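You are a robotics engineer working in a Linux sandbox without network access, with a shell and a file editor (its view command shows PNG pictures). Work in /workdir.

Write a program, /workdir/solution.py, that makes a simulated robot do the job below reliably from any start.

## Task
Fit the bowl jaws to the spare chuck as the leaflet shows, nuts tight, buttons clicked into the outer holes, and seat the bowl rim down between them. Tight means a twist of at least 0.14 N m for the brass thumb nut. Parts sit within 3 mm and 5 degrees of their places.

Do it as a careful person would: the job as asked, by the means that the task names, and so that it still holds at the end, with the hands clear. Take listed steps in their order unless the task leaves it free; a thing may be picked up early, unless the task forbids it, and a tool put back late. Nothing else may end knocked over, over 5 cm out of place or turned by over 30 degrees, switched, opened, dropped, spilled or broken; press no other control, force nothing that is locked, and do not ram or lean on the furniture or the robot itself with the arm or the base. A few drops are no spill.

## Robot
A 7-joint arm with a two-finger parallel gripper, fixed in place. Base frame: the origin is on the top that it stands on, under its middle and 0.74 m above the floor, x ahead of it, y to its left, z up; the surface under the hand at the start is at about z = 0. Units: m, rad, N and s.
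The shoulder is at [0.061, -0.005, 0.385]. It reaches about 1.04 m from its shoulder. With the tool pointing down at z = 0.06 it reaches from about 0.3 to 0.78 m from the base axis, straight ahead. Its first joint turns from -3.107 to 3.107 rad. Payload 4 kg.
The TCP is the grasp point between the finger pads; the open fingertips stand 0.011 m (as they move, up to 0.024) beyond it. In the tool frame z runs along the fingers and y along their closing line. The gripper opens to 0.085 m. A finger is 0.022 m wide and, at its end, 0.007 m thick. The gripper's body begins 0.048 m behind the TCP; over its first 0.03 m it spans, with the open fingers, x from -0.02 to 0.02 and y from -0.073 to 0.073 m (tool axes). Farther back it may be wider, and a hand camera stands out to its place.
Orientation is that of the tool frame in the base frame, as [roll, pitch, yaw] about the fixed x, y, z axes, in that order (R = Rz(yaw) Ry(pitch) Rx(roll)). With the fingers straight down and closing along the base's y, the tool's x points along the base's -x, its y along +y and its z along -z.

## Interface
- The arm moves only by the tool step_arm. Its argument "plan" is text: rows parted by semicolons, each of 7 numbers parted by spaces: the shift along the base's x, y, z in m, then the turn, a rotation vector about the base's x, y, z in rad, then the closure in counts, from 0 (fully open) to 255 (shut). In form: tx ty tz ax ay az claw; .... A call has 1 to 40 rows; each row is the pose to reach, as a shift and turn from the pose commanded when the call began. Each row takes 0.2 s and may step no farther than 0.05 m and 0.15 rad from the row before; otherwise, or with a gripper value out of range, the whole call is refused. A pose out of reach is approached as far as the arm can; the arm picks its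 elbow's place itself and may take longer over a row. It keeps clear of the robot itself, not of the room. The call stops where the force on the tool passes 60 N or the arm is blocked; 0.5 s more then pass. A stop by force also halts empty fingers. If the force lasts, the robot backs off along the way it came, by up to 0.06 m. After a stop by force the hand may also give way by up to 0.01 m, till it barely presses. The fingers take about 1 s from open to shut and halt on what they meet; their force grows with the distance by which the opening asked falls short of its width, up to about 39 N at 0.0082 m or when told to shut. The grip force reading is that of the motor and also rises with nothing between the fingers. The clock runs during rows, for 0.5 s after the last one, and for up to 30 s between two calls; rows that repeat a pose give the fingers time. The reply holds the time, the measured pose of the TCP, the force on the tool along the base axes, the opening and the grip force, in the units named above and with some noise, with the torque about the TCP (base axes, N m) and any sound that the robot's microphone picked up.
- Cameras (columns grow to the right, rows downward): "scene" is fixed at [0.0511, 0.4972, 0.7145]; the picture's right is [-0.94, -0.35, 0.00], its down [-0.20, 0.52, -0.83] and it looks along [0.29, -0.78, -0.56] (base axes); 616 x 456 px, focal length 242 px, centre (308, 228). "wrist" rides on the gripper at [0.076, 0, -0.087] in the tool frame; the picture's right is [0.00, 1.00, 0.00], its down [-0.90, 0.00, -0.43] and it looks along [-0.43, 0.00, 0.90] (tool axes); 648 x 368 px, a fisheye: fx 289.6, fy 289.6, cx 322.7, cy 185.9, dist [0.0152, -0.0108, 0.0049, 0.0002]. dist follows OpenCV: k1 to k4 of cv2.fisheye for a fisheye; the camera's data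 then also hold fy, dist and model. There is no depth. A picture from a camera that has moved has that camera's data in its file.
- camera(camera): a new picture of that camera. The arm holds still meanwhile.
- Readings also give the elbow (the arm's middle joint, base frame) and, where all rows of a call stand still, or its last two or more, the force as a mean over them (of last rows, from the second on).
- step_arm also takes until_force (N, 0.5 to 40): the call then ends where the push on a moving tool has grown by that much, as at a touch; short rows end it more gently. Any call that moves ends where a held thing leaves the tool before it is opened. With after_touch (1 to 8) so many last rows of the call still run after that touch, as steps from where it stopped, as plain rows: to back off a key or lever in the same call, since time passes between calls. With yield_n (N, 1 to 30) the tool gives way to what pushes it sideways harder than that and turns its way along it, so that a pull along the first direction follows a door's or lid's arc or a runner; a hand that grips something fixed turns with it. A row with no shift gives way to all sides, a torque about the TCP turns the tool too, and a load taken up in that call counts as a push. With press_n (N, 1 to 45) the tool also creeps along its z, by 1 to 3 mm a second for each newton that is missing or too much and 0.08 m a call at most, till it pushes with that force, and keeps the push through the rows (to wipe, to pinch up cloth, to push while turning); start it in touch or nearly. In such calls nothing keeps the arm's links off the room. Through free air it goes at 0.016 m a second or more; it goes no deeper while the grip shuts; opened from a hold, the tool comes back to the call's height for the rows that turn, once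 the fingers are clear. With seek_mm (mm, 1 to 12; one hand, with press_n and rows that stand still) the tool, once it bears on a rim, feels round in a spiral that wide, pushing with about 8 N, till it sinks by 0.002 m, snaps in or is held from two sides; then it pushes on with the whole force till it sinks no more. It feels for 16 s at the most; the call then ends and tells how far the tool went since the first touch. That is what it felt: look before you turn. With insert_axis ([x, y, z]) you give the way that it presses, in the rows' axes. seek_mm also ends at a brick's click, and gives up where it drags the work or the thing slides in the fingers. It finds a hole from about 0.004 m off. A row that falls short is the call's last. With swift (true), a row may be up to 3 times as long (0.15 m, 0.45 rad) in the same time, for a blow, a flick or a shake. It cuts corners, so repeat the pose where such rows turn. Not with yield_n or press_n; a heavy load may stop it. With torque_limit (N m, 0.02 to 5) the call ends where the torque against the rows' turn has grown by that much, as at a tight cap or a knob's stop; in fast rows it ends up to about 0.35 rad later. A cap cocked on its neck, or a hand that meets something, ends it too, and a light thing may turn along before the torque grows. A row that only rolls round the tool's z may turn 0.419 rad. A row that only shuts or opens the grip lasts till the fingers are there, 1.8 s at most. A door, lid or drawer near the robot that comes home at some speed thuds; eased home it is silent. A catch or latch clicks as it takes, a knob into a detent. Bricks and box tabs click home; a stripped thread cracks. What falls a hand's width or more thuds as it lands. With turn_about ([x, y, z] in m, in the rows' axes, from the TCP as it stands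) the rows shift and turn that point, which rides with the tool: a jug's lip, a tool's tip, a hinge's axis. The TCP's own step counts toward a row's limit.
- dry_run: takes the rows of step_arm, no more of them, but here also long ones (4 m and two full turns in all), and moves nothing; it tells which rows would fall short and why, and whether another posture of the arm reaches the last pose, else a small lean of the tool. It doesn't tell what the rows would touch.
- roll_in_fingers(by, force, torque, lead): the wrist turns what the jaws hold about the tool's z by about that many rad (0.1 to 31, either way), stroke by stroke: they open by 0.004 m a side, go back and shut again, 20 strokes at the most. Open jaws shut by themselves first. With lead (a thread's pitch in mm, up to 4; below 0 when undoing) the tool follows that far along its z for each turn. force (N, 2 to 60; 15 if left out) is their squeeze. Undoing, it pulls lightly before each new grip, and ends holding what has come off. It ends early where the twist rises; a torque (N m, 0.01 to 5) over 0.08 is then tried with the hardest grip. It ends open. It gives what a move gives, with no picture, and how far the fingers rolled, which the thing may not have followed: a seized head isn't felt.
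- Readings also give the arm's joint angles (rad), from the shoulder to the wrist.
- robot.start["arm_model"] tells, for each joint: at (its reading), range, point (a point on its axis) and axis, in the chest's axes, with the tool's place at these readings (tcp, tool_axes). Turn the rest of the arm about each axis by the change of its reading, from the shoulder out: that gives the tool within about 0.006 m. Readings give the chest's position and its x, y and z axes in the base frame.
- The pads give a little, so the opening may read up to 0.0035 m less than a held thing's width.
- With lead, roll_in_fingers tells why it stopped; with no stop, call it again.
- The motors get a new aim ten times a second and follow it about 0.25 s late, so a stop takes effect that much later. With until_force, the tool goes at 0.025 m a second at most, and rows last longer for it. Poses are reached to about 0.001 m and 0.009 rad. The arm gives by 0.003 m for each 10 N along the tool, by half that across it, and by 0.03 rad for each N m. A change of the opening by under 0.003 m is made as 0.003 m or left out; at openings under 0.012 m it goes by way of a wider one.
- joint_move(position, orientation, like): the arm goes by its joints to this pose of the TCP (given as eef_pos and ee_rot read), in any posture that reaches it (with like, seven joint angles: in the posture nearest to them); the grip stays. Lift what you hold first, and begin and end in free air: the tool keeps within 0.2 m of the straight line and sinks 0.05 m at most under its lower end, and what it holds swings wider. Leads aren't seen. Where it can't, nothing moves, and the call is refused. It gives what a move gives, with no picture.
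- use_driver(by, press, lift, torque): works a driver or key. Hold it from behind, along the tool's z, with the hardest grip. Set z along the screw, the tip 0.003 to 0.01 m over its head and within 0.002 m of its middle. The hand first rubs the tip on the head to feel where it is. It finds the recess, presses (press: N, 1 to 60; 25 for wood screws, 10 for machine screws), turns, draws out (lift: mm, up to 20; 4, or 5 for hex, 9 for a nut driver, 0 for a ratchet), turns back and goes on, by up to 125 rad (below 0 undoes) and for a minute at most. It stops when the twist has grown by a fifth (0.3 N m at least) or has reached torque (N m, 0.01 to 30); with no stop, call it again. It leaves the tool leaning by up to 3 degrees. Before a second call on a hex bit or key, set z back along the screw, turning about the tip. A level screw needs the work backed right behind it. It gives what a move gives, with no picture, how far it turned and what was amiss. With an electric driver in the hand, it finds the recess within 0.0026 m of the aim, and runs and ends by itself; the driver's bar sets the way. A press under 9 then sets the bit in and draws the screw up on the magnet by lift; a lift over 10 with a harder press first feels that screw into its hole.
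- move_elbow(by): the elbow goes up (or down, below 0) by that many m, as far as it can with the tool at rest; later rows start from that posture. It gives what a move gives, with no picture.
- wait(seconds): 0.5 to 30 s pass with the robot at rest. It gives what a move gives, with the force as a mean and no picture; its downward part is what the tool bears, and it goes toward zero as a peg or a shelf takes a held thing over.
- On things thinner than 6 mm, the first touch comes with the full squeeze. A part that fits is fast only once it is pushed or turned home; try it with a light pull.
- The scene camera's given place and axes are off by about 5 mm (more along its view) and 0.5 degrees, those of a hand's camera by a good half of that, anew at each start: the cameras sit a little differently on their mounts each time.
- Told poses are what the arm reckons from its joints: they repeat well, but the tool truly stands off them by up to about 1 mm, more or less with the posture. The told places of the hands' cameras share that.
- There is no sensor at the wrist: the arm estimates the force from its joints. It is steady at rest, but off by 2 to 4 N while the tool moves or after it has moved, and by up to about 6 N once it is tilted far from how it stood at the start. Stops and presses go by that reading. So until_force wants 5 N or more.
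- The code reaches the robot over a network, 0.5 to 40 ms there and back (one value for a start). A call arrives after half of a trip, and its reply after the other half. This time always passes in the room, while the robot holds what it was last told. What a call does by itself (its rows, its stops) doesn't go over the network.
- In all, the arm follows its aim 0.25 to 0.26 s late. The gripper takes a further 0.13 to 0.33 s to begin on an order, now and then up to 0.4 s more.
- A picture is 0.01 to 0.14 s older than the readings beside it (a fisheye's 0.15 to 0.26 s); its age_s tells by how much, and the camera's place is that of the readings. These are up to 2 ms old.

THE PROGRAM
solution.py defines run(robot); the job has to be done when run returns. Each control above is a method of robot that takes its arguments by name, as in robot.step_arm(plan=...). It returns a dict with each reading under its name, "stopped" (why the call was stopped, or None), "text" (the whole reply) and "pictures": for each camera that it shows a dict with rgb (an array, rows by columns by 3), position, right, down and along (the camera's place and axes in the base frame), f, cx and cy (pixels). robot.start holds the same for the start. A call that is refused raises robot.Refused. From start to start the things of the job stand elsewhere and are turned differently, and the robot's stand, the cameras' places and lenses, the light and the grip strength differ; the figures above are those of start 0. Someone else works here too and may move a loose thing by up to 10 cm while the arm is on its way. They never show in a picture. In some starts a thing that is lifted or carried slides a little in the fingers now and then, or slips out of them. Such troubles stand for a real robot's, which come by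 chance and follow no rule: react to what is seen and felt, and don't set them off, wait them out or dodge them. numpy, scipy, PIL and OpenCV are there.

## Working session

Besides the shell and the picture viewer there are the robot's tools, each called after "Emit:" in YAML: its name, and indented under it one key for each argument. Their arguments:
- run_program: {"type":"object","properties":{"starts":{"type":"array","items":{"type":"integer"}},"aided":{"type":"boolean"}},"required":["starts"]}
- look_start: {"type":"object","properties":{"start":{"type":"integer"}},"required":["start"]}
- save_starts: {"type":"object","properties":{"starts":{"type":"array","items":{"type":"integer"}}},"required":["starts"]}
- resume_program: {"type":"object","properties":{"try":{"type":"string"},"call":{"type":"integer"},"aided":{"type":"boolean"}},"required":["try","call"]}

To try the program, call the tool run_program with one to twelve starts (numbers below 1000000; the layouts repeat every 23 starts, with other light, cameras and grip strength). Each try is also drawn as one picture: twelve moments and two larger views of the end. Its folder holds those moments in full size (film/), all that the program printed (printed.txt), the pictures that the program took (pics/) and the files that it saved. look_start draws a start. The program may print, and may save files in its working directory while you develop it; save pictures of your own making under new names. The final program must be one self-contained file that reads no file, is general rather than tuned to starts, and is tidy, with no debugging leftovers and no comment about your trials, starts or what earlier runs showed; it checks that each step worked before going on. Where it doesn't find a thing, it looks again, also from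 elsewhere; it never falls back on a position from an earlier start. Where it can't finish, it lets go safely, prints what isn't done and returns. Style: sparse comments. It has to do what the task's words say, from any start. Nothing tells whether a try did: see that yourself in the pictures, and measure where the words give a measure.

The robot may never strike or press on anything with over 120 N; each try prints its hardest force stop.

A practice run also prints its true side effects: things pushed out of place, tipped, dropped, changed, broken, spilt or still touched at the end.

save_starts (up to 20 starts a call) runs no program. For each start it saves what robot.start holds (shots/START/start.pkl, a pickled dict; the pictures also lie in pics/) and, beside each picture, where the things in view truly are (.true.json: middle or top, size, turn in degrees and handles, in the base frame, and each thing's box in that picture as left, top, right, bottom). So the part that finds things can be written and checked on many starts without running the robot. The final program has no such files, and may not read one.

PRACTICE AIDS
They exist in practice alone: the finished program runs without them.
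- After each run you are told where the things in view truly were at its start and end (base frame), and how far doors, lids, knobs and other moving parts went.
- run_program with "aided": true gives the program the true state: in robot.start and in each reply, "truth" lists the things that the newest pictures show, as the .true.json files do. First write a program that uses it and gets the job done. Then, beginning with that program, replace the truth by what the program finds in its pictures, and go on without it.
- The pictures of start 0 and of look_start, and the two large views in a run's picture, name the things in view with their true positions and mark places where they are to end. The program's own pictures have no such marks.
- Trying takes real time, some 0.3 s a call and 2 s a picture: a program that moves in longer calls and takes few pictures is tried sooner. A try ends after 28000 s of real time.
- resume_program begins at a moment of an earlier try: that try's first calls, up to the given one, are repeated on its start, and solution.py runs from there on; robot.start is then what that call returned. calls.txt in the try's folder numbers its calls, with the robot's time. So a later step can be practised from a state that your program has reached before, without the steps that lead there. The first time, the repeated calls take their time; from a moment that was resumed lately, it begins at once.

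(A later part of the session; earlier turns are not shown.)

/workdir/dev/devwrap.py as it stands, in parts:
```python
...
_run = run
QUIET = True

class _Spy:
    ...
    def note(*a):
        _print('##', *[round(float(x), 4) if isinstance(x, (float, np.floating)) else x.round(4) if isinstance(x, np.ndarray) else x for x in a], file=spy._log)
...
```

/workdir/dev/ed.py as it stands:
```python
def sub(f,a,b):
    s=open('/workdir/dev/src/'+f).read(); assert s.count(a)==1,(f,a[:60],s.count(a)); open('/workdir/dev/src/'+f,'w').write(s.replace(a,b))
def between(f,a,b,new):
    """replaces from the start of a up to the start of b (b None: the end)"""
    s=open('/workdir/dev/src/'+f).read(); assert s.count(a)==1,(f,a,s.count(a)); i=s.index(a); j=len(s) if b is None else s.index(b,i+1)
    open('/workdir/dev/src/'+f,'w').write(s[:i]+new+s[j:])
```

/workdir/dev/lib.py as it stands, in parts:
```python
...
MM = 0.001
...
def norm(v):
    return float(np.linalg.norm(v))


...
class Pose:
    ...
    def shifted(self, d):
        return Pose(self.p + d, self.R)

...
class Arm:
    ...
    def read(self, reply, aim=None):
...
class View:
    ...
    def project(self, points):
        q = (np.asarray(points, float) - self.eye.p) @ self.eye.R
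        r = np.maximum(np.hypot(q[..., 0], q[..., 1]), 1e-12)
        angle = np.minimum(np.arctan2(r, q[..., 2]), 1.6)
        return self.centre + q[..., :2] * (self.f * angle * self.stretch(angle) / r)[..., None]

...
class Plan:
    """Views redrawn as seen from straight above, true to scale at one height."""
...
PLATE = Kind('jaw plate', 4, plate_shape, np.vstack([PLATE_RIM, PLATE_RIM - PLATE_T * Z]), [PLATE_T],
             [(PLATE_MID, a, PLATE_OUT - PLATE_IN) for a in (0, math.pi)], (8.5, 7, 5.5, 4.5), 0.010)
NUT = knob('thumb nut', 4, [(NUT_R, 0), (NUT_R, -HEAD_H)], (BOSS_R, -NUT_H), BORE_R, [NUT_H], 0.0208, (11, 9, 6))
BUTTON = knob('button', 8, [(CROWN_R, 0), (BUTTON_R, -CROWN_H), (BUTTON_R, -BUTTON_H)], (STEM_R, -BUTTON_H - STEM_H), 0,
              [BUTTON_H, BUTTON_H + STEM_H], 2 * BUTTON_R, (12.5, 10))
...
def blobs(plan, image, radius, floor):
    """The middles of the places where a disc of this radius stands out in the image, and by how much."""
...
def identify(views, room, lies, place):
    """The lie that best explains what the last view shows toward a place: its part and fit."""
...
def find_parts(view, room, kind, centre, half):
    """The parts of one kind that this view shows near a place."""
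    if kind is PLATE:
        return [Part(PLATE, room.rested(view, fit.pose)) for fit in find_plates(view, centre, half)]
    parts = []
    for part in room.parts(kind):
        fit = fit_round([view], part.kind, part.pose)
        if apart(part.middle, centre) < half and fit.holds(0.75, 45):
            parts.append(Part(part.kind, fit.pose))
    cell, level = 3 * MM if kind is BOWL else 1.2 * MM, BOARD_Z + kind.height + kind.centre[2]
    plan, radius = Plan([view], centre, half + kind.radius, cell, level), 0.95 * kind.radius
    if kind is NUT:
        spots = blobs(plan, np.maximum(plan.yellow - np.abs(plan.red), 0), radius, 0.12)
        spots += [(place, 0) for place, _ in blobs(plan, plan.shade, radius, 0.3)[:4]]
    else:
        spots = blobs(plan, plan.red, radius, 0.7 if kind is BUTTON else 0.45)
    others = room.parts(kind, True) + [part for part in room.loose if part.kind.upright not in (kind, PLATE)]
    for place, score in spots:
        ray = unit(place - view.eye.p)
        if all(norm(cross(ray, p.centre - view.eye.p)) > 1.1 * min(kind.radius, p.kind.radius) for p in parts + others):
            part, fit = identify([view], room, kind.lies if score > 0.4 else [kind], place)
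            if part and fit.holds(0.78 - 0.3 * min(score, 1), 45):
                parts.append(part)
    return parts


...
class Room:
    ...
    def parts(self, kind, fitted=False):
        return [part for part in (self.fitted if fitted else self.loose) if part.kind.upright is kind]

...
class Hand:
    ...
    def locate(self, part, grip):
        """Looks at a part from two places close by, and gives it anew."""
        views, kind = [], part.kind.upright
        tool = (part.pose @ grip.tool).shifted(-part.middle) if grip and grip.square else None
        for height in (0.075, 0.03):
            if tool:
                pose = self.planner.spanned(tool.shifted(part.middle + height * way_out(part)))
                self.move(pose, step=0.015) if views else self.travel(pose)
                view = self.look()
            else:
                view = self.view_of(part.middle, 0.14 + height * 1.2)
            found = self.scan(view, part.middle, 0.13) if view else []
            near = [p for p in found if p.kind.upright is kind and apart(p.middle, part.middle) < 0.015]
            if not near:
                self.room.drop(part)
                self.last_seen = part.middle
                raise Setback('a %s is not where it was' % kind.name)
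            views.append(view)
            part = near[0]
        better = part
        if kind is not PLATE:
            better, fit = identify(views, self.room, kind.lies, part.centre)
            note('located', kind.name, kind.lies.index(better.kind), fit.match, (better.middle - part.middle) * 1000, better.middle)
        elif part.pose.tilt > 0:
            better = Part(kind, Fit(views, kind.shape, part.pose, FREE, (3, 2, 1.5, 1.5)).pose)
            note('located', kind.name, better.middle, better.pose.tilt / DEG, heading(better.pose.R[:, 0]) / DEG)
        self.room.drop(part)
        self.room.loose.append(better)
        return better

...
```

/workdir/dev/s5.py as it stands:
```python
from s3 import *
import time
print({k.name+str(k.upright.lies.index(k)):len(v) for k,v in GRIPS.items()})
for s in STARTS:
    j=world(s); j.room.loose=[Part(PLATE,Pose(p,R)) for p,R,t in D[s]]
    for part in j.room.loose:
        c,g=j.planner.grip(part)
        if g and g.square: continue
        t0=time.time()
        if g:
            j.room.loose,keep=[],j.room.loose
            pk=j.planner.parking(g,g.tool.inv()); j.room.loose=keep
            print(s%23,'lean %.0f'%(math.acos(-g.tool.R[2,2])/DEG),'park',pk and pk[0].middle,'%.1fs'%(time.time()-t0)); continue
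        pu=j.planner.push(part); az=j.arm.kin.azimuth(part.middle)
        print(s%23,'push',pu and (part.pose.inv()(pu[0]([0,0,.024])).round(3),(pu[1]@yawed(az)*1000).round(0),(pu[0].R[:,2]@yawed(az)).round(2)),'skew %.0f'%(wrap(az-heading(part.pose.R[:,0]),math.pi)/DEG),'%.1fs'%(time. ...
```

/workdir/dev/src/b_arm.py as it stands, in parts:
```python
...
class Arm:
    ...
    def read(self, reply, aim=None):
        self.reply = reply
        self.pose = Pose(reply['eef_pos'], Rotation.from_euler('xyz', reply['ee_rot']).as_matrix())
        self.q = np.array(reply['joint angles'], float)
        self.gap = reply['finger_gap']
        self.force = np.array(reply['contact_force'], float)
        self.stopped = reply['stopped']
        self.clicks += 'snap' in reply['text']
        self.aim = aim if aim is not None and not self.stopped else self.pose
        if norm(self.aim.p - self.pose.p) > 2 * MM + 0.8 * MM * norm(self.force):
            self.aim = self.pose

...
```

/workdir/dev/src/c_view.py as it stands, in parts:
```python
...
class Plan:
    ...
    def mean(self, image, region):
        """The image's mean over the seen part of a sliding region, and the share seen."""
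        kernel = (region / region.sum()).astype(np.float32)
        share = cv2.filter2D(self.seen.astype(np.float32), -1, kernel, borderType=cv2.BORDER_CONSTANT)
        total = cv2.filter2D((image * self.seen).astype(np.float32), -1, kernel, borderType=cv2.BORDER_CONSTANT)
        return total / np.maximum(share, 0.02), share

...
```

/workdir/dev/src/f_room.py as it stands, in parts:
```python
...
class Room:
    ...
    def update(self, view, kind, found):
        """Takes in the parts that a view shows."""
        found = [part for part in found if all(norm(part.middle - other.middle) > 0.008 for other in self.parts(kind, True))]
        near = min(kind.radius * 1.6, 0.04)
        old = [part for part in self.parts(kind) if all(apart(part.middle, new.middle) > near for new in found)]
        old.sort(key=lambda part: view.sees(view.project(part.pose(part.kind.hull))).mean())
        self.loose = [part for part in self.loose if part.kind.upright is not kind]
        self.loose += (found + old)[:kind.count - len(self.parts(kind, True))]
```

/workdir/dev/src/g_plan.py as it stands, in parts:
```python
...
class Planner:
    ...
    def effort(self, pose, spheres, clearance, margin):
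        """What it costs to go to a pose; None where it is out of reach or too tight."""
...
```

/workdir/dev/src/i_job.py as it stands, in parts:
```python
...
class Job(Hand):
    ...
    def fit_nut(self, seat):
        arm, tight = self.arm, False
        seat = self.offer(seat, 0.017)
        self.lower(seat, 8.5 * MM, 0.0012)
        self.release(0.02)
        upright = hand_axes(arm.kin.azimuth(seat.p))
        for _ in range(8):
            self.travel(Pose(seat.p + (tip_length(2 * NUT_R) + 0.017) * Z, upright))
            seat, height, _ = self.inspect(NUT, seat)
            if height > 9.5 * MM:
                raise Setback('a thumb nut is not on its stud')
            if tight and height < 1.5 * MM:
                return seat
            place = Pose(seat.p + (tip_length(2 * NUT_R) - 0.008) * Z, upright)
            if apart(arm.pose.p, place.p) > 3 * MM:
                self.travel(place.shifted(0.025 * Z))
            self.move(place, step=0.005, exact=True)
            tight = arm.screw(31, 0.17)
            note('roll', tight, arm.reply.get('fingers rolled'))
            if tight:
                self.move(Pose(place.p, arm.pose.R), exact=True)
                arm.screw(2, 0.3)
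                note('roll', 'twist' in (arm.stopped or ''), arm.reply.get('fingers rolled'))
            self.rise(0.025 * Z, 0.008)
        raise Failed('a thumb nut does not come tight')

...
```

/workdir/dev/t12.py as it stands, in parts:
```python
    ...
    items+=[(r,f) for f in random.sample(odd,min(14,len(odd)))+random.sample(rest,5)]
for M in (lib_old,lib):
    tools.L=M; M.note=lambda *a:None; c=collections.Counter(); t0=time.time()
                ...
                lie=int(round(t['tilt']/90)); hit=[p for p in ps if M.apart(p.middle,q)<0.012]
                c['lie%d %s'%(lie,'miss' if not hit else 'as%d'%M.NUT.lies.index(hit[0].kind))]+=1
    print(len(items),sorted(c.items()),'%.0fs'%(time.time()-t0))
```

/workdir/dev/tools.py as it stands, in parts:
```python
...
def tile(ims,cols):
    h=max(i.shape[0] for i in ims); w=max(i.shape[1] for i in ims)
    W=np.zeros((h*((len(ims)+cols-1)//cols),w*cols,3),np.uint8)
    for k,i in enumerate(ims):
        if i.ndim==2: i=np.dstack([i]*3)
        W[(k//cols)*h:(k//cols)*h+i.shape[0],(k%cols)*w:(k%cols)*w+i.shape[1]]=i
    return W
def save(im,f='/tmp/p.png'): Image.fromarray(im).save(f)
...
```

```bash
cd /workdir/dev; python3 - <<'E'
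s=open('t12.py').read()
s=s.replace("for M in (lib_old,lib):","ims=[]\nfor M in (lib,):").replace("                c['lie%d %s'","""                if not hit:
                    plan=M.Plan([v],q,0.05,1.2e-3,0.027); o=[]
                    for pl,sc in M.blobs(plan,np.maximum(plan.yellow-np.abs(plan.red),0),0.95*M.NUT.radius,0.05):
                        if M.norm(v.project(pl)-v.project(q))<10:
                            part,fit=M.identify([v],j.room,M.NUT.lies,pl); o.append('%.2f %s'%(sc,part and '%d %.2f'%(M.NUT.lies.index(part.kind),fit.match)))
                    u=v.project(q).round().astype(int); im=np.pad(v.rgb,((30,30),(30,30),(0,0)))[u[1]:u[1]+60,u[0]:u[0]+60]; im=cv2.resize(im,None,fx=3,fy=3,interpolation=cv2.INTER_CUBIC)
                    cv2.putText(im,'%s %s l%d'%(r[-3:],f[-14:-10],lie),(2,14),0,.5,(255,0,0),1); cv2.putText(im,' '.join(o),(2,172),0,.5,(255,0,0),1); ims.append(im)
                c['lie%d %s'""")
s+="save(tile(ims,9))\n"
open('t13.py','w').write(s)
E
python3 t13.py
```

```text
126 [('lie0 as0', 39), ('lie0 miss', 16), ('lie1 as0', 1), ('lie1 as1', 29), ('lie1 miss', 5), ('lie2 as0', 1), ('lie2 as2', 1), ('lie2 miss', 12), ('phantom0', 1)] 63s
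```

View /tmp/p.png

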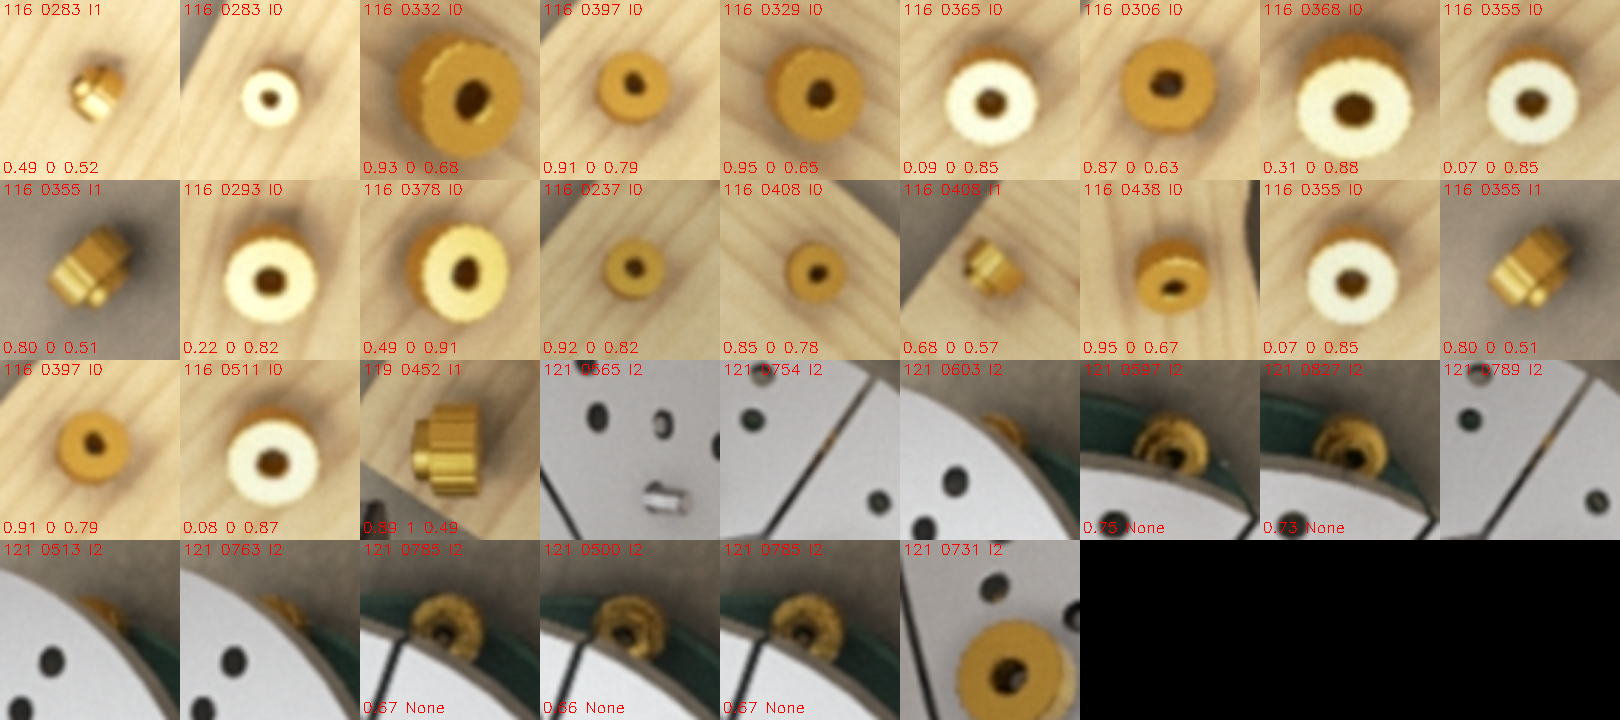

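```bash
cd /workdir/dev; python3 - <<'E'
from ed import *
sub('e_find.py',"""    others = room.parts(kind, True) + [part for part in room.loose if part.kind.upright not in (kind, PLATE)]
""","""    others = room.parts(kind, True) + (room.parts(NUT) + room.parts(NUT, True) if kind is BUTTON else [])
""")
sub('e_find.py',"> 1.1 * min(kind.radius, p.kind.radius) for p in parts + others)","> 1.1 * kind.radius for p in parts + others)")
sub('e_find.py',"0.78 - 0.3 * min(score, 1)","0.78 - 0.35 * min(score, 0.95)")
sub('h_hand.py',"""            better, fit = identify(views, self.room, kind.lies, part.centre)
            note('located', kind.name, kind.lies.index(better.kind), fit.match, (better.middle - part.middle) * 1000, better.middle)
""","""            better = identify(views, self.room, kind.lies, part.centre)[0] or part
            note('located', kind.name, kind.lies.index(better.kind), better.middle)
""")
E
cat > build.sh <<'E'
#!/bin/bash
# build.sh [experiment.py] : dev build with the spy wrapper; build.sh final : the clean program
cd /workdir/dev
if [ "$1" = final ]; then cat src/*.py | grep -v '^ *note(' > ../solution.py; else cat src/*.py $@ devwrap.py > ../solution.py; fi
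cat src/*.py > lib.py
python3 -m py_compile ../solution.py
E
./build.sh final; awk 'length>120{print FILENAME":"FNR": "$0}' src/*.py | grep -v "note("; python3 -m pyflakes ../solution.py 2>&1 | head; python3 - <<'E'
import ast,re,collections
s=open('/workdir/solution.py').read(); t=ast.parse(s)
names=collections.Counter(re.findall(r'[A-Za-z_]\w*',s))
defs=[n.name for n in ast.walk(t) if isinstance(n,(ast.FunctionDef,ast.ClassDef))]+[n.id for n in ast.walk(t) if isinstance(n,ast.Name) and isinstance(n.ctx,ast.Store)]+[n.attr for n in ast.walk(t) if isinstance(n,ast.Attribute) and isinstance(n.ctx,ast.Store)]+[a.asname or a.name for n in ast.walk(t) if isinstance(n,(ast.Import,ast.ImportFrom)) for a in n.names]
print(sorted({d for d in defs if names[d]==1}))
loads={n.attr for n in ast.walk(t) if isinstance(n,ast.Attribute) and isinstance(n.ctx,ast.Load)}
print({n.attr for n in ast.walk(t) if isinstance(n,ast.Attribute) and isinstance(n.ctx,ast.Store)}-loads)
for f in ast.walk(t):
    if isinstance(f,ast.FunctionDef):
        st={n.id for n in ast.walk(f) if isinstance(n,ast.Name) and isinstance(n.ctx,ast.Store)}|{a.arg for a in f.args.args}; ld={n.id for n in ast.walk(f) if isinstance(n,ast.Name) and isinstance(n.ctx,ast.Load)}
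        if st-ld-{'_','self'}: print(f.name,st-ld-{'_','self'})
E
wc ../solution.py
```

```text
src/c_view.py:88:         change = np.where(polarity[:, None] == 0, np.linalg.norm(slope, axis=2) / 1.7, polarity[:, None] * slope.mean(2))
src/f_room.py:11:     pad = np.array([(0, 0), (3.5, 0), (7, 0), (0, 6), (8.5, 6), (0, 13), (11, 13), (0, 23), (14, 23), (0, 36), (14, 36)]) * MM
src/f_room.py:90:         found = [part for part in found if all(norm(part.middle - other.middle) > 0.008 for other in self.parts(kind, True))]
src/g_plan.py:111:             if cost is None or any(self.effort(start.shifted(s * stroke), spheres, beside, MM) is None for s in (0.5, 1)):
python3.13: No module named pyflakes
['__call__', '__matmul__']
{'reply'}
leaflet_shape {'eye'}
 1670  9905 79073 ../solution.py
```

```bash
cd /workdir/dev; python3 - <<'E'
from ed import *
sub('c_view.py',"""        change = np.where(polarity[:, None] == 0, np.linalg.norm(slope, axis=2) / 1.7, polarity[:, None] * slope.mean(2))
""","""        sign = polarity[:, None]
        change = np.where(sign == 0, np.linalg.norm(slope, axis=2) / 1.7, sign * slope.mean(2))
""")
sub('f_room.py',"""    pad = np.array([(0, 0), (3.5, 0), (7, 0), (0, 6), (8.5, 6), (0, 13), (11, 13), (0, 23), (14, 23), (0, 36), (14, 36)]) * MM
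""","""    pad = np.array([(0, 0), (3.5, 0), (7, 0), (0, 6), (8.5, 6), (0, 13), (11, 13), (0, 23), (14, 23), (0, 36),
                    (14, 36)]) * MM
""")
sub('f_room.py',"""        found = [part for part in found if all(norm(part.middle - other.middle) > 0.008 for other in self.parts(kind, True))]
        near = min(kind.radius * 1.6, 0.04)
""","""        fitted, near = self.parts(kind, True), min(kind.radius * 1.6, 0.04)
        found = [part for part in found if all(norm(part.middle - other.middle) > 0.008 for other in fitted)]
""")
sub('f_room.py',"(found + old)[:kind.count - len(self.parts(kind, True))]","(found + old)[:kind.count - len(fitted)]")
sub('g_plan.py',"""            if cost is None or any(self.effort(start.shifted(s * stroke), spheres, beside, MM) is None for s in (0.5, 1)):
""","""            on_the_way = (self.effort(start.shifted(s * stroke), spheres, beside, MM) for s in (0.5, 1))
            if cost is None or None in on_the_way:
""")
sub('b_arm.py',"        self.reply = reply\n","")
sub('i_job.py',"note('roll', tight, arm.reply.get('fingers rolled'))","note('roll', tight)")
sub('i_job.py',"note('roll', 'twist' in (arm.stopped or ''), arm.reply.get('fingers rolled'))","note('roll', arm.stopped)")
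E
./build.sh; python3 s5.py | head -4; sed -i 's/^QUIET = True/QUIET = False/' devwrap.py; ./build.sh
```

```text
{'jaw plate0': 160, 'thumb nut0': 1176, 'thumb nut1': 188, 'thumb nut2': 1344, 'button0': 816, 'button1': 188, 'button2': 1344, 'bowl0': 816}
0 push (array([-0.049,  0.034,  0.002]), array([ 4., 38.,  2.]), array([ 0.23,  0.25, -0.94])) skew -44 0.9s
5 push (array([0.046, 0.03 , 0.004]), array([14., 35.,  1.]), array([-0.48,  0.43, -0.77])) skew 72 0.1s
9 push (array([0.047, 0.034, 0.003]), array([ -1., -38.,  -2.]), array([ 0.37, -0.33, -0.87])) skew 49 0.5s
```

Emit:
run_program:
  starts: [139,140,141,142,144,145,146,148,149,152,154,156]
  aided: false

```text
start 139: the program ran to its end; ended at 1877 s after 725 calls; force stops 0; side effects: none; picture: runs/027_start139/film.png
truly, at the start (base frame, m): spare chuck middle [0.5, -0.028, 0.051], turned -39.0 degrees; jaw plate middle [0.708, -0.242, 0.023], turned 135.0 degrees; jaw plate middle [0.611, -0.146, 0.023], turned 135.0 degrees; jaw plate middle [0.619, -0.388, 0.019], turned 62.0 degrees; jaw plate middle [0.541, -0.217, 0.023], turned 135.0 degrees; turned bowl middle [0.261, 0.075, 0.046], turned 137.0 degrees; brass thumb nut middle [0.78, -0.201, 0.025], turned 135.0 degrees; rubber button middle [0.425, 0.139, 0.022], turned 137.0 degrees; rubber button middle [0.389, 0.174, 0.022], turned 137.0 degrees; brass thumb nut middle [0.738, -0.158, 0.025], turned 135.0 degrees; rubber button middle [0.353, 0.208, 0.022], turned 137.0 degrees; rubber button middle [0.316, 0.242, 0.022], turned 137.0 degrees; brass thumb nut middle [0.695, -0.116, 0.025], turned 135.0 degrees; rubber button middle [0.391, 0.103, 0.022], turned 137.0 degrees; rubber button middle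 [0.355, 0.137, 0.022], turned 137.0 degrees; brass thumb nut middle [0.652, -0.074, 0.025], turned 135.0 degrees
truly, at the end (base frame, m): spare chuck middle [0.5, -0.028, 0.051], turned -39.0 degrees; jaw plate middle [0.463, 0.001, 0.085], turned 51.0 degrees; jaw plate middle [0.529, 0.009, 0.085], turned -39.0 degrees; jaw plate middle [0.47, -0.066, 0.085], turned 141.0 degrees; jaw plate middle [0.536, -0.058, 0.085], turned -129.0 degrees; turned bowl middle [0.5, -0.029, 0.118], turned -103.0 degrees; rubber button middle [0.556, 0.003, 0.094], turned 122.0 degrees; rubber button middle [0.469, 0.028, 0.094], turned 92.0 degrees; rubber button middle [0.562, -0.047, 0.094], turned 137.0 degrees; rubber button middle [0.531, -0.086, 0.094], turned 137.0 degrees; rubber button middle [0.438, -0.011, 0.094], turned 106.0 degrees; rubber button middle [0.518, 0.034, 0.094], turned 92.0 degrees; rubber button middle [0.443, -0.06, 0.094], turned 77.0 degrees; rubber button middle [0.481, -0.091, 0.094], turned 122.0 degrees; bowl jaws leaflet middle [0.273, -0.227, 0.133], turned 131.0 degrees; jaw board middle [0.646, -0.208, 0.013], turned 135.0 degrees
[134] Trying again: the fingers did not take the jaw plate.
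[722] The jaws are fitted and the bowl is seated.

start 140: the program ran to its end; ended at 1833 s after 714 calls; force stops 0; side effects: none; picture: runs/027_start140/film.png
truly, at the start (base frame, m): spare chuck middle [0.525, -0.105, 0.051], turned 137.0 degrees; jaw plate middle [0.752, -0.353, 0.023], turned 134.0 degrees; jaw plate middle [0.658, -0.255, 0.023], turned 134.0 degrees; jaw plate middle [0.646, -0.499, 0.015], turned -60.0 degrees; jaw plate middle [0.584, -0.302, 0.023], turned 141.0 degrees; turned bowl middle [0.282, -0.031, 0.046], turned 135.0 degrees; brass thumb nut middle [0.826, -0.313, 0.025], turned 134.0 degrees; rubber button middle [0.449, 0.028, 0.022], turned 135.0 degrees; rubber button middle [0.414, 0.064, 0.022], turned 135.0 degrees; brass thumb nut middle [0.787, -0.286, 0.025], turned 149.0 degrees; rubber button middle [0.379, 0.099, 0.022], turned 135.0 degrees; rubber button middle [0.343, 0.135, 0.022], turned 135.0 degrees; brass thumb nut middle [0.743, -0.227, 0.025], turned 134.0 degrees; rubber button middle [0.413, -0.007, 0.022], turned 135.0 degrees; rubber button middle [0.378, 0.028, 0.022], turned 135.0 degrees; brass thumb nut middle [0.701, -0.183, 0.025], turned 134.0 degrees
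truly, at the end (base frame, m): spare chuck middle [0.525, -0.105, 0.051], turned 137.0 degrees; jaw plate middle [0.49, -0.072, 0.085], turned 47.0 degrees; jaw plate middle [0.559, -0.137, 0.085], turned -133.0 degrees; jaw plate middle [0.558, -0.07, 0.085], turned -43.0 degrees; jaw plate middle [0.492, -0.139, 0.085], turned 137.0 degrees; turned bowl middle [0.525, -0.105, 0.118], turned -105.0 degrees; rubber button middle [0.465, -0.132, 0.093], turned 135.0 degrees; rubber button middle [0.585, -0.128, 0.094], turned 105.0 degrees; rubber button middle [0.548, -0.044, 0.094], turned 150.0 degrees; rubber button middle [0.551, -0.164, 0.094], turned 120.0 degrees; rubber button middle [0.464, -0.082, 0.093], turned 135.0 degrees; rubber button middle [0.498, -0.046, 0.094], turned 150.0 degrees; rubber button middle [0.502, -0.166, 0.094], turned 135.0 degrees; rubber button middle [0.584, -0.078, 0.094], turned 135.0 degrees; button board middle [0.325, 0.011, 0.009], turned 135.0 degrees; bowl jaws leaflet middle [0.304, -0.333, 0.133], turned 139.0 degrees
[62] Trying again: a jaw plate is not where it was.
[711] The jaws are fitted and the bowl is seated.

start 141: the program ran to its end; ended at 1793 s after 684 calls; force stops 0; side effects: none; picture: runs/027_start141/film.png
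truly, at the start (base frame, m): spare chuck middle [0.494, -0.029, 0.051], turned 122.0 degrees; jaw plate middle [0.716, -0.25, 0.023], turned 135.0 degrees; jaw plate middle [0.62, -0.154, 0.023], turned 135.0 degrees; jaw plate middle [0.641, -0.413, 0.018], turned 71.0 degrees; jaw plate middle [0.549, -0.225, 0.023], turned 135.0 degrees; turned bowl middle [0.265, 0.074, 0.046], turned 139.0 degrees; brass thumb nut middle [0.786, -0.185, 0.025], turned 87.0 degrees; rubber button middle [0.426, 0.145, 0.022], turned 139.0 degrees; rubber button middle [0.389, 0.178, 0.022], turned 139.0 degrees; brass thumb nut middle [0.746, -0.166, 0.025], turned 135.0 degrees; rubber button middle [0.351, 0.211, 0.022], turned 139.0 degrees; rubber button middle [0.313, 0.244, 0.022], turned 139.0 degrees; brass thumb nut middle [0.724, -0.126, 0.025], turned 13.0 degrees; rubber button middle [0.393, 0.108, 0.022], turned 139.0 degrees; rubber button middle [0.356, 0.14, 0.022], turned 139.0 degrees; brass thumb nut middle [0.661, -0.081, 0.025], turned 135.0 degrees
truly, at the end (base frame, m): spare chuck middle [0.494, -0.029, 0.051], turned 122.0 degrees; jaw plate middle [0.454, -0.055, 0.085], turned 122.0 degrees; jaw plate middle [0.535, -0.004, 0.085], turned -58.0 degrees; jaw plate middle [0.47, 0.011, 0.085], turned 32.0 degrees; jaw plate middle [0.52, -0.07, 0.085], turned -148.0 degrees; turned bowl middle [0.495, -0.029, 0.118], turned -101.0 degrees; rubber button middle [0.559, -0.019, 0.093], turned 108.0 degrees; rubber button middle [0.484, 0.034, 0.094], turned 100.0 degrees; rubber button middle [0.43, -0.04, 0.094], turned 79.0 degrees; rubber button middle [0.532, 0.023, 0.094], turned 79.0 degrees; rubber button middle [0.442, 0.008, 0.093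], turned 109.0 degrees; rubber button middle [0.505, -0.093, 0.094], turned 80.0 degrees; rubber button middle [0.457, -0.082, 0.093], turned 79.0 degrees; rubber button middle [0.548, -0.067, 0.094], turned 64.0 degrees; bowl jaws leaflet middle [0.313, -0.257, 0.133], turned 132.0 degrees; button board middle [0.304, 0.119, 0.009], turned 139.0 degrees
[681] The jaws are fitted and the bowl is seated.

start 142: the program ran to its end; ended at 2372 s after 1010 calls; force stops 0; side effects: none; picture: runs/027_start142/film.png
truly, at the start (base frame, m): spare chuck middle [0.519, -0.069, 0.051], turned -7.0 degrees; jaw plate middle [0.751, -0.285, 0.023], turned 135.0 degrees; jaw plate middle [0.655, -0.189, 0.023], turned 135.0 degrees; jaw plate middle [0.661, -0.364, 0.023], turned 25.0 degrees; jaw plate middle [0.584, -0.26, 0.023], turned 135.0 degrees; turned bowl middle [0.307, 0.041, 0.046], turned 139.0 degrees; brass thumb nut middle [0.824, -0.244, 0.025], turned 135.0 degrees; rubber button middle [0.469, 0.113, 0.022], turned 139.0 degrees; rubber button middle [0.431, 0.146, 0.022], turned 139.0 degrees; brass thumb nut middle [0.767, -0.186, 0.025], turned -93.0 degrees; rubber button middle [0.393, 0.179, 0.022], turned 139.0 degrees; rubber button middle [0.355, 0.211, 0.022], turned 139.0 degrees; brass thumb nut middle [0.739, -0.159, 0.025], turned 135.0 degrees; rubber button middle [0.436, 0.075, 0.022], turned 139.0 degrees; rubber button middle [0.398, 0.108, 0.022], turned 139.0 degrees; brass thumb nut middle [0.697, -0.117, 0.025], turned 135.0 degrees
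truly, at the end (base frame, m): spare chuck middle [0.519, -0.069, 0.051], turned -7.0 degrees; jaw plate middle [0.513, -0.116, 0.085], turned 173.0 degrees; jaw plate middle [0.566, -0.075, 0.085], turned -98.0 degrees; jaw plate middle [0.525, -0.022, 0.085], turned -7.0 degrees; jaw plate middle [0.472, -0.062, 0.085], turned 83.0 degrees; turned bowl middle [0.519, -0.069, 0.118], turned -146.0 degrees; rubber button middle [0.551, -0.013, 0.094], turned 109.0 degrees; rubber button middle [0.536, -0.132, 0.094], turned 124.0 degrees; rubber button middle [0.575, -0.101, 0.094], turned 64.0 degrees; rubber button middle [0.582, -0.052, 0.093], turned 64.0 degrees; rubber button middle [0.502, -0.006, 0.093], turned 140.0 degrees; rubber button middle [0.456, -0.085, 0.094], turned 79.0 degrees; rubber button middle [0.463, -0.036, 0.094], turned 79.0 degrees; rubber button middle [0.486, -0.125, 0.094], turned 129.0 degrees; bowl jaws leaflet middle [0.329, -0.272, 0.133], turned 138.0 degrees; button board middle [0.346, 0.087, 0.009], turned 139.0 degrees
[40] Trying again: the jaw plate slipped out of the fingers.
[59] Trying again: the jaw plate slipped out of the fingers.
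[79] Trying again: the jaw plate slipped out of the fingers.
[120] Trying again: a jaw plate is not where it was.
[327] Trying again: the thumb nut slipped out of the fingers.
[403] Trying again: the thumb nut slipped out of the fingers.
[550] Trying again: the thumb nut does not go onto its seat.
[561] Trying again: the thumb nut does not go onto its seat.
[1007] The jaws are fitted and the bowl is seated.

start 144: the program ran to its end; ended at 1816 s after 707 calls; force stops 0; side effects: none; picture: runs/027_start144/film.png
truly, at the start (base frame, m): spare chuck middle [0.294, -0.357, 0.051], turned -45.0 degrees; jaw plate middle [0.329, -0.683, 0.023], turned 90.0 degrees; jaw plate middle [0.329, -0.547, 0.023], turned 90.0 degrees; jaw plate middle [0.221, -0.72, 0.023], turned 122.0 degrees; jaw plate middle [0.229, -0.547, 0.023], turned 90.0 degrees; turned bowl middle [0.238, -0.129, 0.046], turned 89.0 degrees; rubber button middle [0.397, -0.156, 0.022], turned 89.0 degrees; brass thumb nut middle [0.399, -0.619, 0.025], turned -91.0 degrees; rubber button middle [0.398, -0.106, 0.022], turned 89.0 degrees; rubber button middle [0.399, -0.056, 0.022], turned 89.0 degrees; brass thumb nut middle [0.41, -0.585, 0.025], turned 90.0 degrees; rubber button middle [0.347, -0.205, 0.022], turned 89.0 degrees; rubber button middle [0.347, -0.155, 0.022], turned 89.0 degrees; brass thumb nut middle [0.41, -0.525, 0.025], turned 90.0 degrees; rubber button middle [0.348, -0.105, 0.022], turned 89.0 degrees; rubber button middle [0.349, -0.055, 0.022], turned 89.0 degrees
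truly, at the end (base frame, m): spare chuck middle [0.294, -0.357, 0.051], turned -45.0 degrees; jaw plate middle [0.327, -0.391, 0.085], turned -136.0 degrees; jaw plate middle [0.26, -0.324, 0.085], turned 45.0 degrees; jaw plate middle [0.328, -0.324, 0.085], turned -46.0 degrees; jaw plate middle [0.261, -0.391, 0.085], turned 135.0 degrees; turned bowl middle [0.294, -0.357, 0.118], turned -166.0 degrees; rubber button middle [0.354, -0.333, 0.093], turned 59.0 degrees; rubber button middle [0.318, -0.417, 0.094], turned 29.0 degrees; rubber button middle [0.354, -0.383, 0.093], turned 44.0 degrees; rubber button middle [0.234, -0.382, 0.094], turned -1.0 degrees; rubber button middle [0.32, -0.297, 0.094], turned 59.0 degrees; rubber button middle [0.269, -0.417, 0.094], turned 29.0 degrees; rubber button middle [0.269, -0.297, 0.094], turned 29.0 degrees; rubber button middle [0.234, -0.332, 0.094], turned 29.0 degrees; bowl jaws leaflet middle [0.022, -0.39, 0.133], turned 89.0 degrees; button board middle [0.298, -0.129, 0.009], turned 89.0 degrees
[704] The jaws are fitted and the bowl is seated.

start 145: the program ran to its end; ended at 1799 s after 718 calls; force stops 0; side effects: none; picture: runs/027_start145/film.png
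truly, at the start (base frame, m): spare chuck middle [0.489, -0.047, 0.051], turned 144.0 degrees; jaw plate middle [0.744, -0.293, 0.023], turned 128.0 degrees; jaw plate middle [0.661, -0.185, 0.023], turned 128.0 degrees; jaw plate middle [0.637, -0.438, 0.015], turned 113.0 degrees; jaw plate middle [0.582, -0.246, 0.023], turned 128.0 degrees; turned bowl middle [0.301, 0.053, 0.046], turned 135.0 degrees; brass thumb nut middle [0.821, -0.261, 0.025], turned 128.0 degrees; rubber button middle [0.467, 0.113, 0.022], turned 135.0 degrees; rubber button middle [0.431, 0.148, 0.022], turned 135.0 degrees; brass thumb nut middle [0.764, -0.212, 0.025], turned 159.0 degrees; rubber button middle [0.396, 0.184, 0.022], turned 135.0 degrees; rubber button middle [0.361, 0.219, 0.022], turned 135.0 degrees; brass thumb nut middle [0.748, -0.166, 0.025], turned 128.0 degrees; rubber button middle [0.431, 0.078, 0.022], turned 135.0 degrees; rubber button middle [0.396, 0.113, 0.022], turned 135.0 degrees; brass thumb nut middle [0.712, -0.119, 0.025], turned 128.0 degrees
truly, at the end (base frame, m): spare chuck middle [0.489, -0.047, 0.051], turned 144.0 degrees; jaw plate middle [0.451, -0.019, 0.085], turned 54.0 degrees; jaw plate middle [0.527, -0.075, 0.085], turned -126.0 degrees; jaw plate middle [0.518, -0.009, 0.085], turned -37.0 degrees; jaw plate middle [0.461, -0.085, 0.085], turned 144.0 degrees; turned bowl middle [0.49, -0.047, 0.118], turned 120.0 degrees; rubber button middle [0.545, -0.014, 0.094], turned 105.0 degrees; rubber button middle [0.456, 0.008, 0.094], turned 135.0 degrees; rubber button middle [0.426, -0.032, 0.094], turned 75.0 degrees; rubber button middle [0.523, -0.102, 0.094], turned 60.0 degrees; rubber button middle [0.505, 0.016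, 0.094], turned 150.0 degrees; rubber button middle [0.434, -0.081, 0.093], turned 120.0 degrees; rubber button middle [0.552, -0.062, 0.094], turned 76.0 degrees; rubber button middle [0.474, -0.11, 0.094], turned 45.0 degrees; button board middle [0.343, 0.095, 0.009], turned 135.0 degrees; bowl jaws leaflet middle [0.286, -0.248, 0.133], turned 133.0 degrees
[715] The jaws are fitted and the bowl is seated.

start 146: the program ran to its end; ended at 1855 s after 703 calls; force stops 0; side effects: none; picture: runs/027_start146/film.png
truly, at the start (base frame, m): spare chuck middle [0.458, -0.183, 0.051], turned 119.0 degrees; jaw plate middle [0.68, -0.427, 0.023], turned 135.0 degrees; jaw plate middle [0.584, -0.331, 0.023], turned 135.0 degrees; jaw plate middle [0.596, -0.466, 0.023], turned -43.0 degrees; jaw plate middle [0.504, -0.375, 0.023], turned -24.0 degrees; turned bowl middle [0.232, -0.097, 0.046], turned 135.0 degrees; brass thumb nut middle [0.757, -0.37, 0.025], turned -87.0 degrees; rubber button middle [0.398, -0.038, 0.022], turned 135.0 degrees; rubber button middle [0.363, -0.002, 0.022], turned 135.0 degrees; brass thumb nut middle [0.711, -0.343, 0.025], turned 135.0 degrees; rubber button middle [0.328, 0.033, 0.022], turned 135.0 degrees; rubber button middle [0.292, 0.069, 0.022], turned 135.0 degrees; brass thumb nut middle [0.668, -0.301, 0.025], turned 135.0 degrees; rubber button middle [0.363, -0.073, 0.022], turned 135.0 degrees; rubber button middle [0.328, -0.037, 0.022], turned 135.0 degrees; brass thumb nut middle [0.626, -0.258, 0.025], turned 135.0 degrees
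truly, at the end (base frame, m): spare chuck middle [0.458, -0.183, 0.051], turned 119.0 degrees; jaw plate middle [0.482, -0.224, 0.085], turned -151.0 degrees; jaw plate middle [0.417, -0.207, 0.085], turned 119.0 degrees; jaw plate middle [0.436, -0.142, 0.085], turned 29.0 degrees; jaw plate middle [0.5, -0.16, 0.085], turned -61.0 degrees; turned bowl middle [0.459, -0.183, 0.118], turned -90.0 degrees; rubber button middle [0.394, -0.191, 0.093], turned 135.0 degrees; rubber button middle [0.451, -0.119, 0.094], turned 105.0 degrees; rubber button middle [0.51, -0.222, 0.094], turned 60.0 degrees; rubber button middle [0.408, -0.143, 0.094], turned -150.0 degrees; rubber button middle [0.499, -0.132, 0.094], turned 150.0 degrees; rubber button middle [0.418, -0.234, 0.094], turned 149.0 degrees; rubber button middle [0.523, -0.175, 0.094], turned -90.0 degrees; rubber button middle [0.466, -0.247, 0.094], turned -30.0 degrees; button board middle [0.275, -0.055, 0.009], turned 135.0 degrees; bowl jaws leaflet middle [0.218, -0.37, 0.133], turned 141.0 degrees
[700] The jaws are fitted and the bowl is seated.

start 148: the program ran to its end; ended at 1907 s after 725 calls; force stops 0; side effects: none; picture: runs/027_start148/film.png
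truly, at the start (base frame, m): spare chuck middle [0.501, -0.013, 0.051], turned 115.0 degrees; jaw plate middle [0.716, -0.25, 0.023], turned 135.0 degrees; jaw plate middle [0.62, -0.154, 0.023], turned 135.0 degrees; jaw plate middle [0.661, -0.367, 0.023], turned 106.0 degrees; jaw plate middle [0.549, -0.225, 0.023], turned 135.0 degrees; turned bowl middle [0.258, 0.07, 0.046], turned 136.0 degrees; brass thumb nut middle [0.778, -0.188, 0.025], turned -23.0 degrees; rubber button middle [0.423, 0.133, 0.022], turned 136.0 degrees; rubber button middle [0.387, 0.168, 0.022], turned 136.0 degrees; brass thumb nut middle [0.746, -0.166, 0.025], turned 135.0 degrees; rubber button middle [0.351, 0.202, 0.022], turned 136.0 degrees; rubber button middle [0.315, 0.237, 0.022], turned 136.0 degrees; brass thumb nut middle [0.704, -0.124, 0.025], turned 135.0 degrees; rubber button middle [0.388, 0.097, 0.022], turned 136.0 degrees; rubber button middle [0.352, 0.132, 0.022], turned 136.0 degrees; brass thumb nut middle [0.661, -0.081, 0.025], turned 135.0 degrees
truly, at the end (base frame, m): spare chuck middle [0.501, -0.013, 0.051], turned 115.0 degrees; jaw plate middle [0.544, 0.007, 0.085], turned -65.0 degrees; jaw plate middle [0.458, -0.033, 0.085], turned 115.0 degrees; jaw plate middle [0.481, 0.03, 0.085], turned 25.0 degrees; jaw plate middle [0.521, -0.056, 0.085], turned -155.0 degrees; turned bowl middle [0.502, -0.012, 0.118], turned -89.0 degrees; rubber button middle [0.566, -0.01, 0.094], turned 136.0 degrees; rubber button middle [0.504, -0.078, 0.094], turned 121.0 degrees; rubber button middle [0.436, -0.016, 0.093], turned 136.0 degrees; rubber button middle [0.499, 0.052, 0.094], turned 160.0 degrees; rubber button middle [0.453, 0.031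, 0.094], turned 136.0 degrees; rubber button middle [0.549, -0.057, 0.094], turned 151.0 degrees; rubber button middle [0.458, -0.061, 0.094], turned 136.0 degrees; rubber button middle [0.545, 0.035, 0.094], turned 16.0 degrees; button board middle [0.3, 0.113, 0.009], turned 136.0 degrees; bowl jaws leaflet middle [0.32, -0.267, 0.133], turned 136.0 degrees
[90] Trying again: a jaw plate is not where it was.
[630] Trying again: the button does not go onto its seat.
[722] The jaws are fitted and the bowl is seated.

start 149: the program ran to its end; ended at 823 s after 551 calls; force stops 0; side effects: none; picture: runs/027_start149/film.png
truly, at the start (base frame, m): spare chuck middle [0.51, -0.047, 0.051], turned 149.0 degrees; jaw plate middle [0.751, -0.285, 0.023], turned 135.0 degrees; jaw plate middle [0.655, -0.189, 0.023], turned 135.0 degrees; jaw plate middle [0.596, -0.407, 0.005], turned -39.0 degrees; jaw plate middle [0.584, -0.26, 0.023], turned 135.0 degrees; turned bowl middle [0.304, 0.054, 0.046], turned 136.0 degrees; brass thumb nut middle [0.824, -0.244, 0.025], turned 135.0 degrees; rubber button middle [0.469, 0.117, 0.022], turned 136.0 degrees; rubber button middle [0.433, 0.152, 0.022], turned 136.0 degrees; brass thumb nut middle [0.781, -0.202, 0.025], turned 135.0 degrees; rubber button middle [0.397, 0.187, 0.022], turned 136.0 degrees; rubber button middle [0.361, 0.222, 0.022], turned 136.0 degrees; brass thumb nut middle [0.739, -0.159, 0.025], turned 135.0 degrees; rubber button middle [0.434, 0.081, 0.022], turned 136.0 degrees; rubber button middle [0.398, 0.116, 0.022], turned 136.0 degrees; brass thumb nut middle [0.696, -0.117, 0.025], turned 135.0 degrees
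truly, at the end (base frame, m): spare chuck middle [0.51, -0.047, 0.051], turned 149.0 degrees; jaw plate middle [0.469, -0.022, 0.085], turned 58.0 degrees; jaw plate middle [0.551, -0.071, 0.085], turned -122.0 degrees; jaw plate middle [0.605, -0.388, 0.005], turned -34.0 degrees; jaw plate middle [0.486, -0.087, 0.085], turned 148.0 degrees; turned bowl middle [0.304, 0.054, 0.046], turned 136.0 degrees; brass thumb nut middle [0.827, -0.241, 0.025], turned 136.0 degrees; rubber button middle [0.433, 0.152, 0.022], turned 136.0 degrees; brass thumb nut middle [0.784, -0.199, 0.025], turned 136.0 degrees; rubber button middle [0.397, 0.187, 0.022], turned 136.0 degrees; rubber button middle [0.361, 0.222, 0.022], turned 136.0 degrees; brass thumb nut middle [0.741, -0.157, 0.025], turned 136.0 degrees; rubber button middle [0.434, 0.081, 0.022], turned 136.0 degrees; rubber button middle [0.398, 0.116, 0.022], turned 136.0 degrees; brass thumb nut middle [0.698, -0.115, 0.025], turned 136.0 degrees; rubber button middle [0.362, 0.151, 0.022], turned 136.0 degrees
[106] Trying again: the fingers met something beside a jaw plate.
[147] Trying again: the fingers met something beside a jaw plate.
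[160] Trying again: the fingers met something beside a jaw plate.
[173] Trying again: the fingers met something beside a jaw plate.
[189] Trying again: the fingers did not take the jaw plate.
[548] Stopped: the fingers did not take the jaw plate. Not fitted: 1 x jaw plate, 4 x thumb nut, 8 x button, 1 x bowl.

start 152: the program ran to its end; ended at 1908 s after 710 calls; force stops 0; side effects: none; picture: runs/027_start152/film.png
truly, at the start (base frame, m): spare chuck middle [0.526, -0.068, 0.051], turned 119.0 degrees; jaw plate middle [0.776, -0.312, 0.023], turned 115.0 degrees; jaw plate middle [0.655, -0.189, 0.023], turned 135.0 degrees; jaw plate middle [0.666, -0.396, 0.023], turned 81.0 degrees; jaw plate middle [0.58, -0.243, 0.023], turned -56.0 degrees; turned bowl middle [0.301, 0.053, 0.046], turned 135.0 degrees; brass thumb nut middle [0.824, -0.244, 0.025], turned 135.0 degrees; rubber button middle [0.467, 0.113, 0.022], turned 135.0 degrees; rubber button middle [0.431, 0.148, 0.022], turned 135.0 degrees; brass thumb nut middle [0.781, -0.202, 0.025], turned 135.0 degrees; rubber button middle [0.396, 0.184, 0.022], turned 135.0 degrees; rubber button middle [0.361, 0.219, 0.022], turned 135.0 degrees; rubber button middle [0.431, 0.078, 0.022], turned 135.0 degrees; rubber button middle [0.396, 0.113, 0.022], turned 135.0 degrees; rubber button middle [0.361, 0.148, 0.022], turned 135.0 degrees; rubber button middle [0.325, 0.184, 0.022], turned 135.0 degrees
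truly, at the end (base frame, m): spare chuck middle [0.526, -0.068, 0.051], turned 119.0 degrees; jaw plate middle [0.485, -0.091, 0.085], turned 119.0 degrees; jaw plate middle [0.549, -0.11, 0.085], turned -151.0 degrees; jaw plate middle [0.503, -0.026, 0.085], turned 29.0 degrees; jaw plate middle [0.567, -0.045, 0.085], turned -61.0 degrees; turned bowl middle [0.526, -0.068, 0.118], turned 105.0 degrees; rubber button middle [0.519, -0.003, 0.094], turned 135.0 degrees; rubber button middle [0.475, -0.027, 0.094], turned 76.0 degrees; rubber button middle [0.577, -0.109, 0.094], turned 60.0 degrees; rubber button middle [0.59, -0.061, 0.094], turned 60.0 degrees; rubber button middle [0.534, -0.133, 0.094], turned 87.0 degrees; rubber button middle [0.486, -0.118, 0.094], turned 120.0 degrees; rubber button middle [0.462, -0.075, 0.094], turned 135.0 degrees; rubber button middle [0.567, -0.017, 0.094], turned 60.0 degrees; bowl jaws leaflet middle [0.328, -0.267, 0.133], turned 141.0 degrees; button board middle [0.343, 0.095, 0.009], turned 135.0 degrees
[707] The jaws are fitted and the bowl is seated.

start 154: the program ran to its end; ended at 1872 s after 736 calls; force stops 0; side effects: none; picture: runs/027_start154/film.png
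truly, at the start (base frame, m): spare chuck middle [0.473, -0.048, 0.051], turned 155.0 degrees; jaw plate middle [0.717, -0.25, 0.023], turned 136.0 degrees; jaw plate middle [0.62, -0.155, 0.023], turned 136.0 degrees; jaw plate middle [0.63, -0.383, 0.021], turned 85.0 degrees; jaw plate middle [0.55, -0.226, 0.023], turned 136.0 degrees; turned bowl middle [0.262, 0.094, 0.046], turned 132.0 degrees; brass thumb nut middle [0.801, -0.219, 0.025], turned 135.0 degrees; rubber button middle [0.431, 0.146, 0.022], turned 132.0 degrees; rubber button middle [0.397, 0.183, 0.022], turned 132.0 degrees; brass thumb nut middle [0.747, -0.166, 0.025], turned 136.0 degrees; rubber button middle [0.364, 0.22, 0.022], turned 132.0 degrees; rubber button middle [0.33, 0.257, 0.022], turned 132.0 degrees; brass thumb nut middle [0.685, -0.131, 0.025], turned 79.0 degrees; rubber button middle [0.393, 0.112, 0.022], turned 132.0 degrees; rubber button middle [0.36, 0.149, 0.022], turned 132.0 degrees; brass thumb nut middle [0.661, -0.082, 0.025], turned 136.0 degrees
truly, at the end (base frame, m): spare chuck middle [0.473, -0.048, 0.051], turned 155.0 degrees; jaw plate middle [0.429, -0.028, 0.085], turned 65.0 degrees; jaw plate middle [0.493, -0.005, 0.085], turned -25.0 degrees; jaw plate middle [0.516, -0.068, 0.085], turned -115.0 degrees; jaw plate middle [0.453, -0.091, 0.085], turned 155.0 degrees; turned bowl middle [0.473, -0.048, 0.118], turned -138.0 degrees; rubber button middle [0.47, -0.113, 0.094], turned 87.0 degrees; rubber button middle [0.537, -0.051, 0.094], turned 73.0 degrees; rubber button middle [0.407, -0.046, 0.093], turned 57.0 degrees; rubber button middle [0.476, 0.017, 0.094], turned 57.0 degrees; rubber button middle [0.521, -0.004, 0.094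], turned 87.0 degrees; rubber button middle [0.517, -0.096, 0.094], turned 57.0 degrees; rubber button middle [0.425, -0.092, 0.094], turned 42.0 degrees; rubber button middle [0.428, 0.0, 0.094], turned 161.0 degrees; bowl jaws leaflet middle [0.267, -0.233, 0.133], turned 124.0 degrees; button board middle [0.306, 0.134, 0.009], turned 132.0 degrees
[70] Trying again: the jaw plate slipped out of the fingers.
[223] Trying again: a thumb nut is not where it was.
[733] The jaws are fitted and the bowl is seated.

start 156: the program ran to its end; ended at 1805 s after 699 calls; force stops 0; side effects: none; picture: runs/027_start156/film.png
truly, at the start (base frame, m): spare chuck middle [0.539, -0.046, 0.051], turned 125.0 degrees; jaw plate middle [0.751, -0.285, 0.023], turned 135.0 degrees; jaw plate middle [0.655, -0.189, 0.023], turned 135.0 degrees; jaw plate middle [0.711, -0.401, 0.023], turned -66.0 degrees; jaw plate middle [0.584, -0.26, 0.023], turned 135.0 degrees; turned bowl middle [0.295, 0.04, 0.046], turned 137.0 degrees; rubber button middle [0.459, 0.107, 0.022], turned 137.0 degrees; rubber button middle [0.422, 0.141, 0.022], turned 137.0 degrees; rubber button middle [0.385, 0.175, 0.022], turned 137.0 degrees; rubber button middle [0.348, 0.209, 0.022], turned 137.0 degrees; brass thumb nut middle [0.739, -0.159, 0.025], turned 135.0 degrees; rubber button middle [0.425, 0.07, 0.022], turned 137.0 degrees; rubber button middle [0.388, 0.104, 0.022], turned 137.0 degrees; brass thumb nut middle [0.696, -0.117, 0.025], turned 135.0 degrees; rubber button middle [0.351, 0.138, 0.022], turned 137.0 degrees; rubber button middle [0.315, 0.172, 0.022], turned 137.0 degrees
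truly, at the end (base frame, m): spare chuck middle [0.539, -0.046, 0.051], turned 125.0 degrees; jaw plate middle [0.578, -0.019, 0.085], turned -55.0 degrees; jaw plate middle [0.566, -0.085, 0.085], turned -145.0 degrees; jaw plate middle [0.512, -0.007, 0.085], turned 35.0 degrees; jaw plate middle [0.5, -0.073, 0.085], turned 125.0 degrees; turned bowl middle [0.54, -0.046, 0.118], turned 123.0 degrees; rubber button middle [0.484, -0.011, 0.094], turned 107.0 degrees; rubber button middle [0.574, 0.009, 0.093], turned 138.0 degrees; rubber button middle [0.603, -0.032, 0.094], turned 78.0 degrees; rubber button middle [0.593, -0.081, 0.094], turned 47.0 degrees; rubber button middle [0.525, 0.017, 0.094], turned 138.0 degrees; rubber button middle [0.504, -0.101, 0.094], turned 137.0 degrees; rubber button middle [0.552, -0.109, 0.094], turned 63.0 degrees; rubber button middle [0.476, -0.06, 0.094], turned 137.0 degrees; button board middle [0.336, 0.084, 0.009], turned 137.0 degrees; jaw board middle [0.689, -0.251, 0.013], turned 135.0 degrees
[696] The jaws are fitted and the bowl is seated.
```

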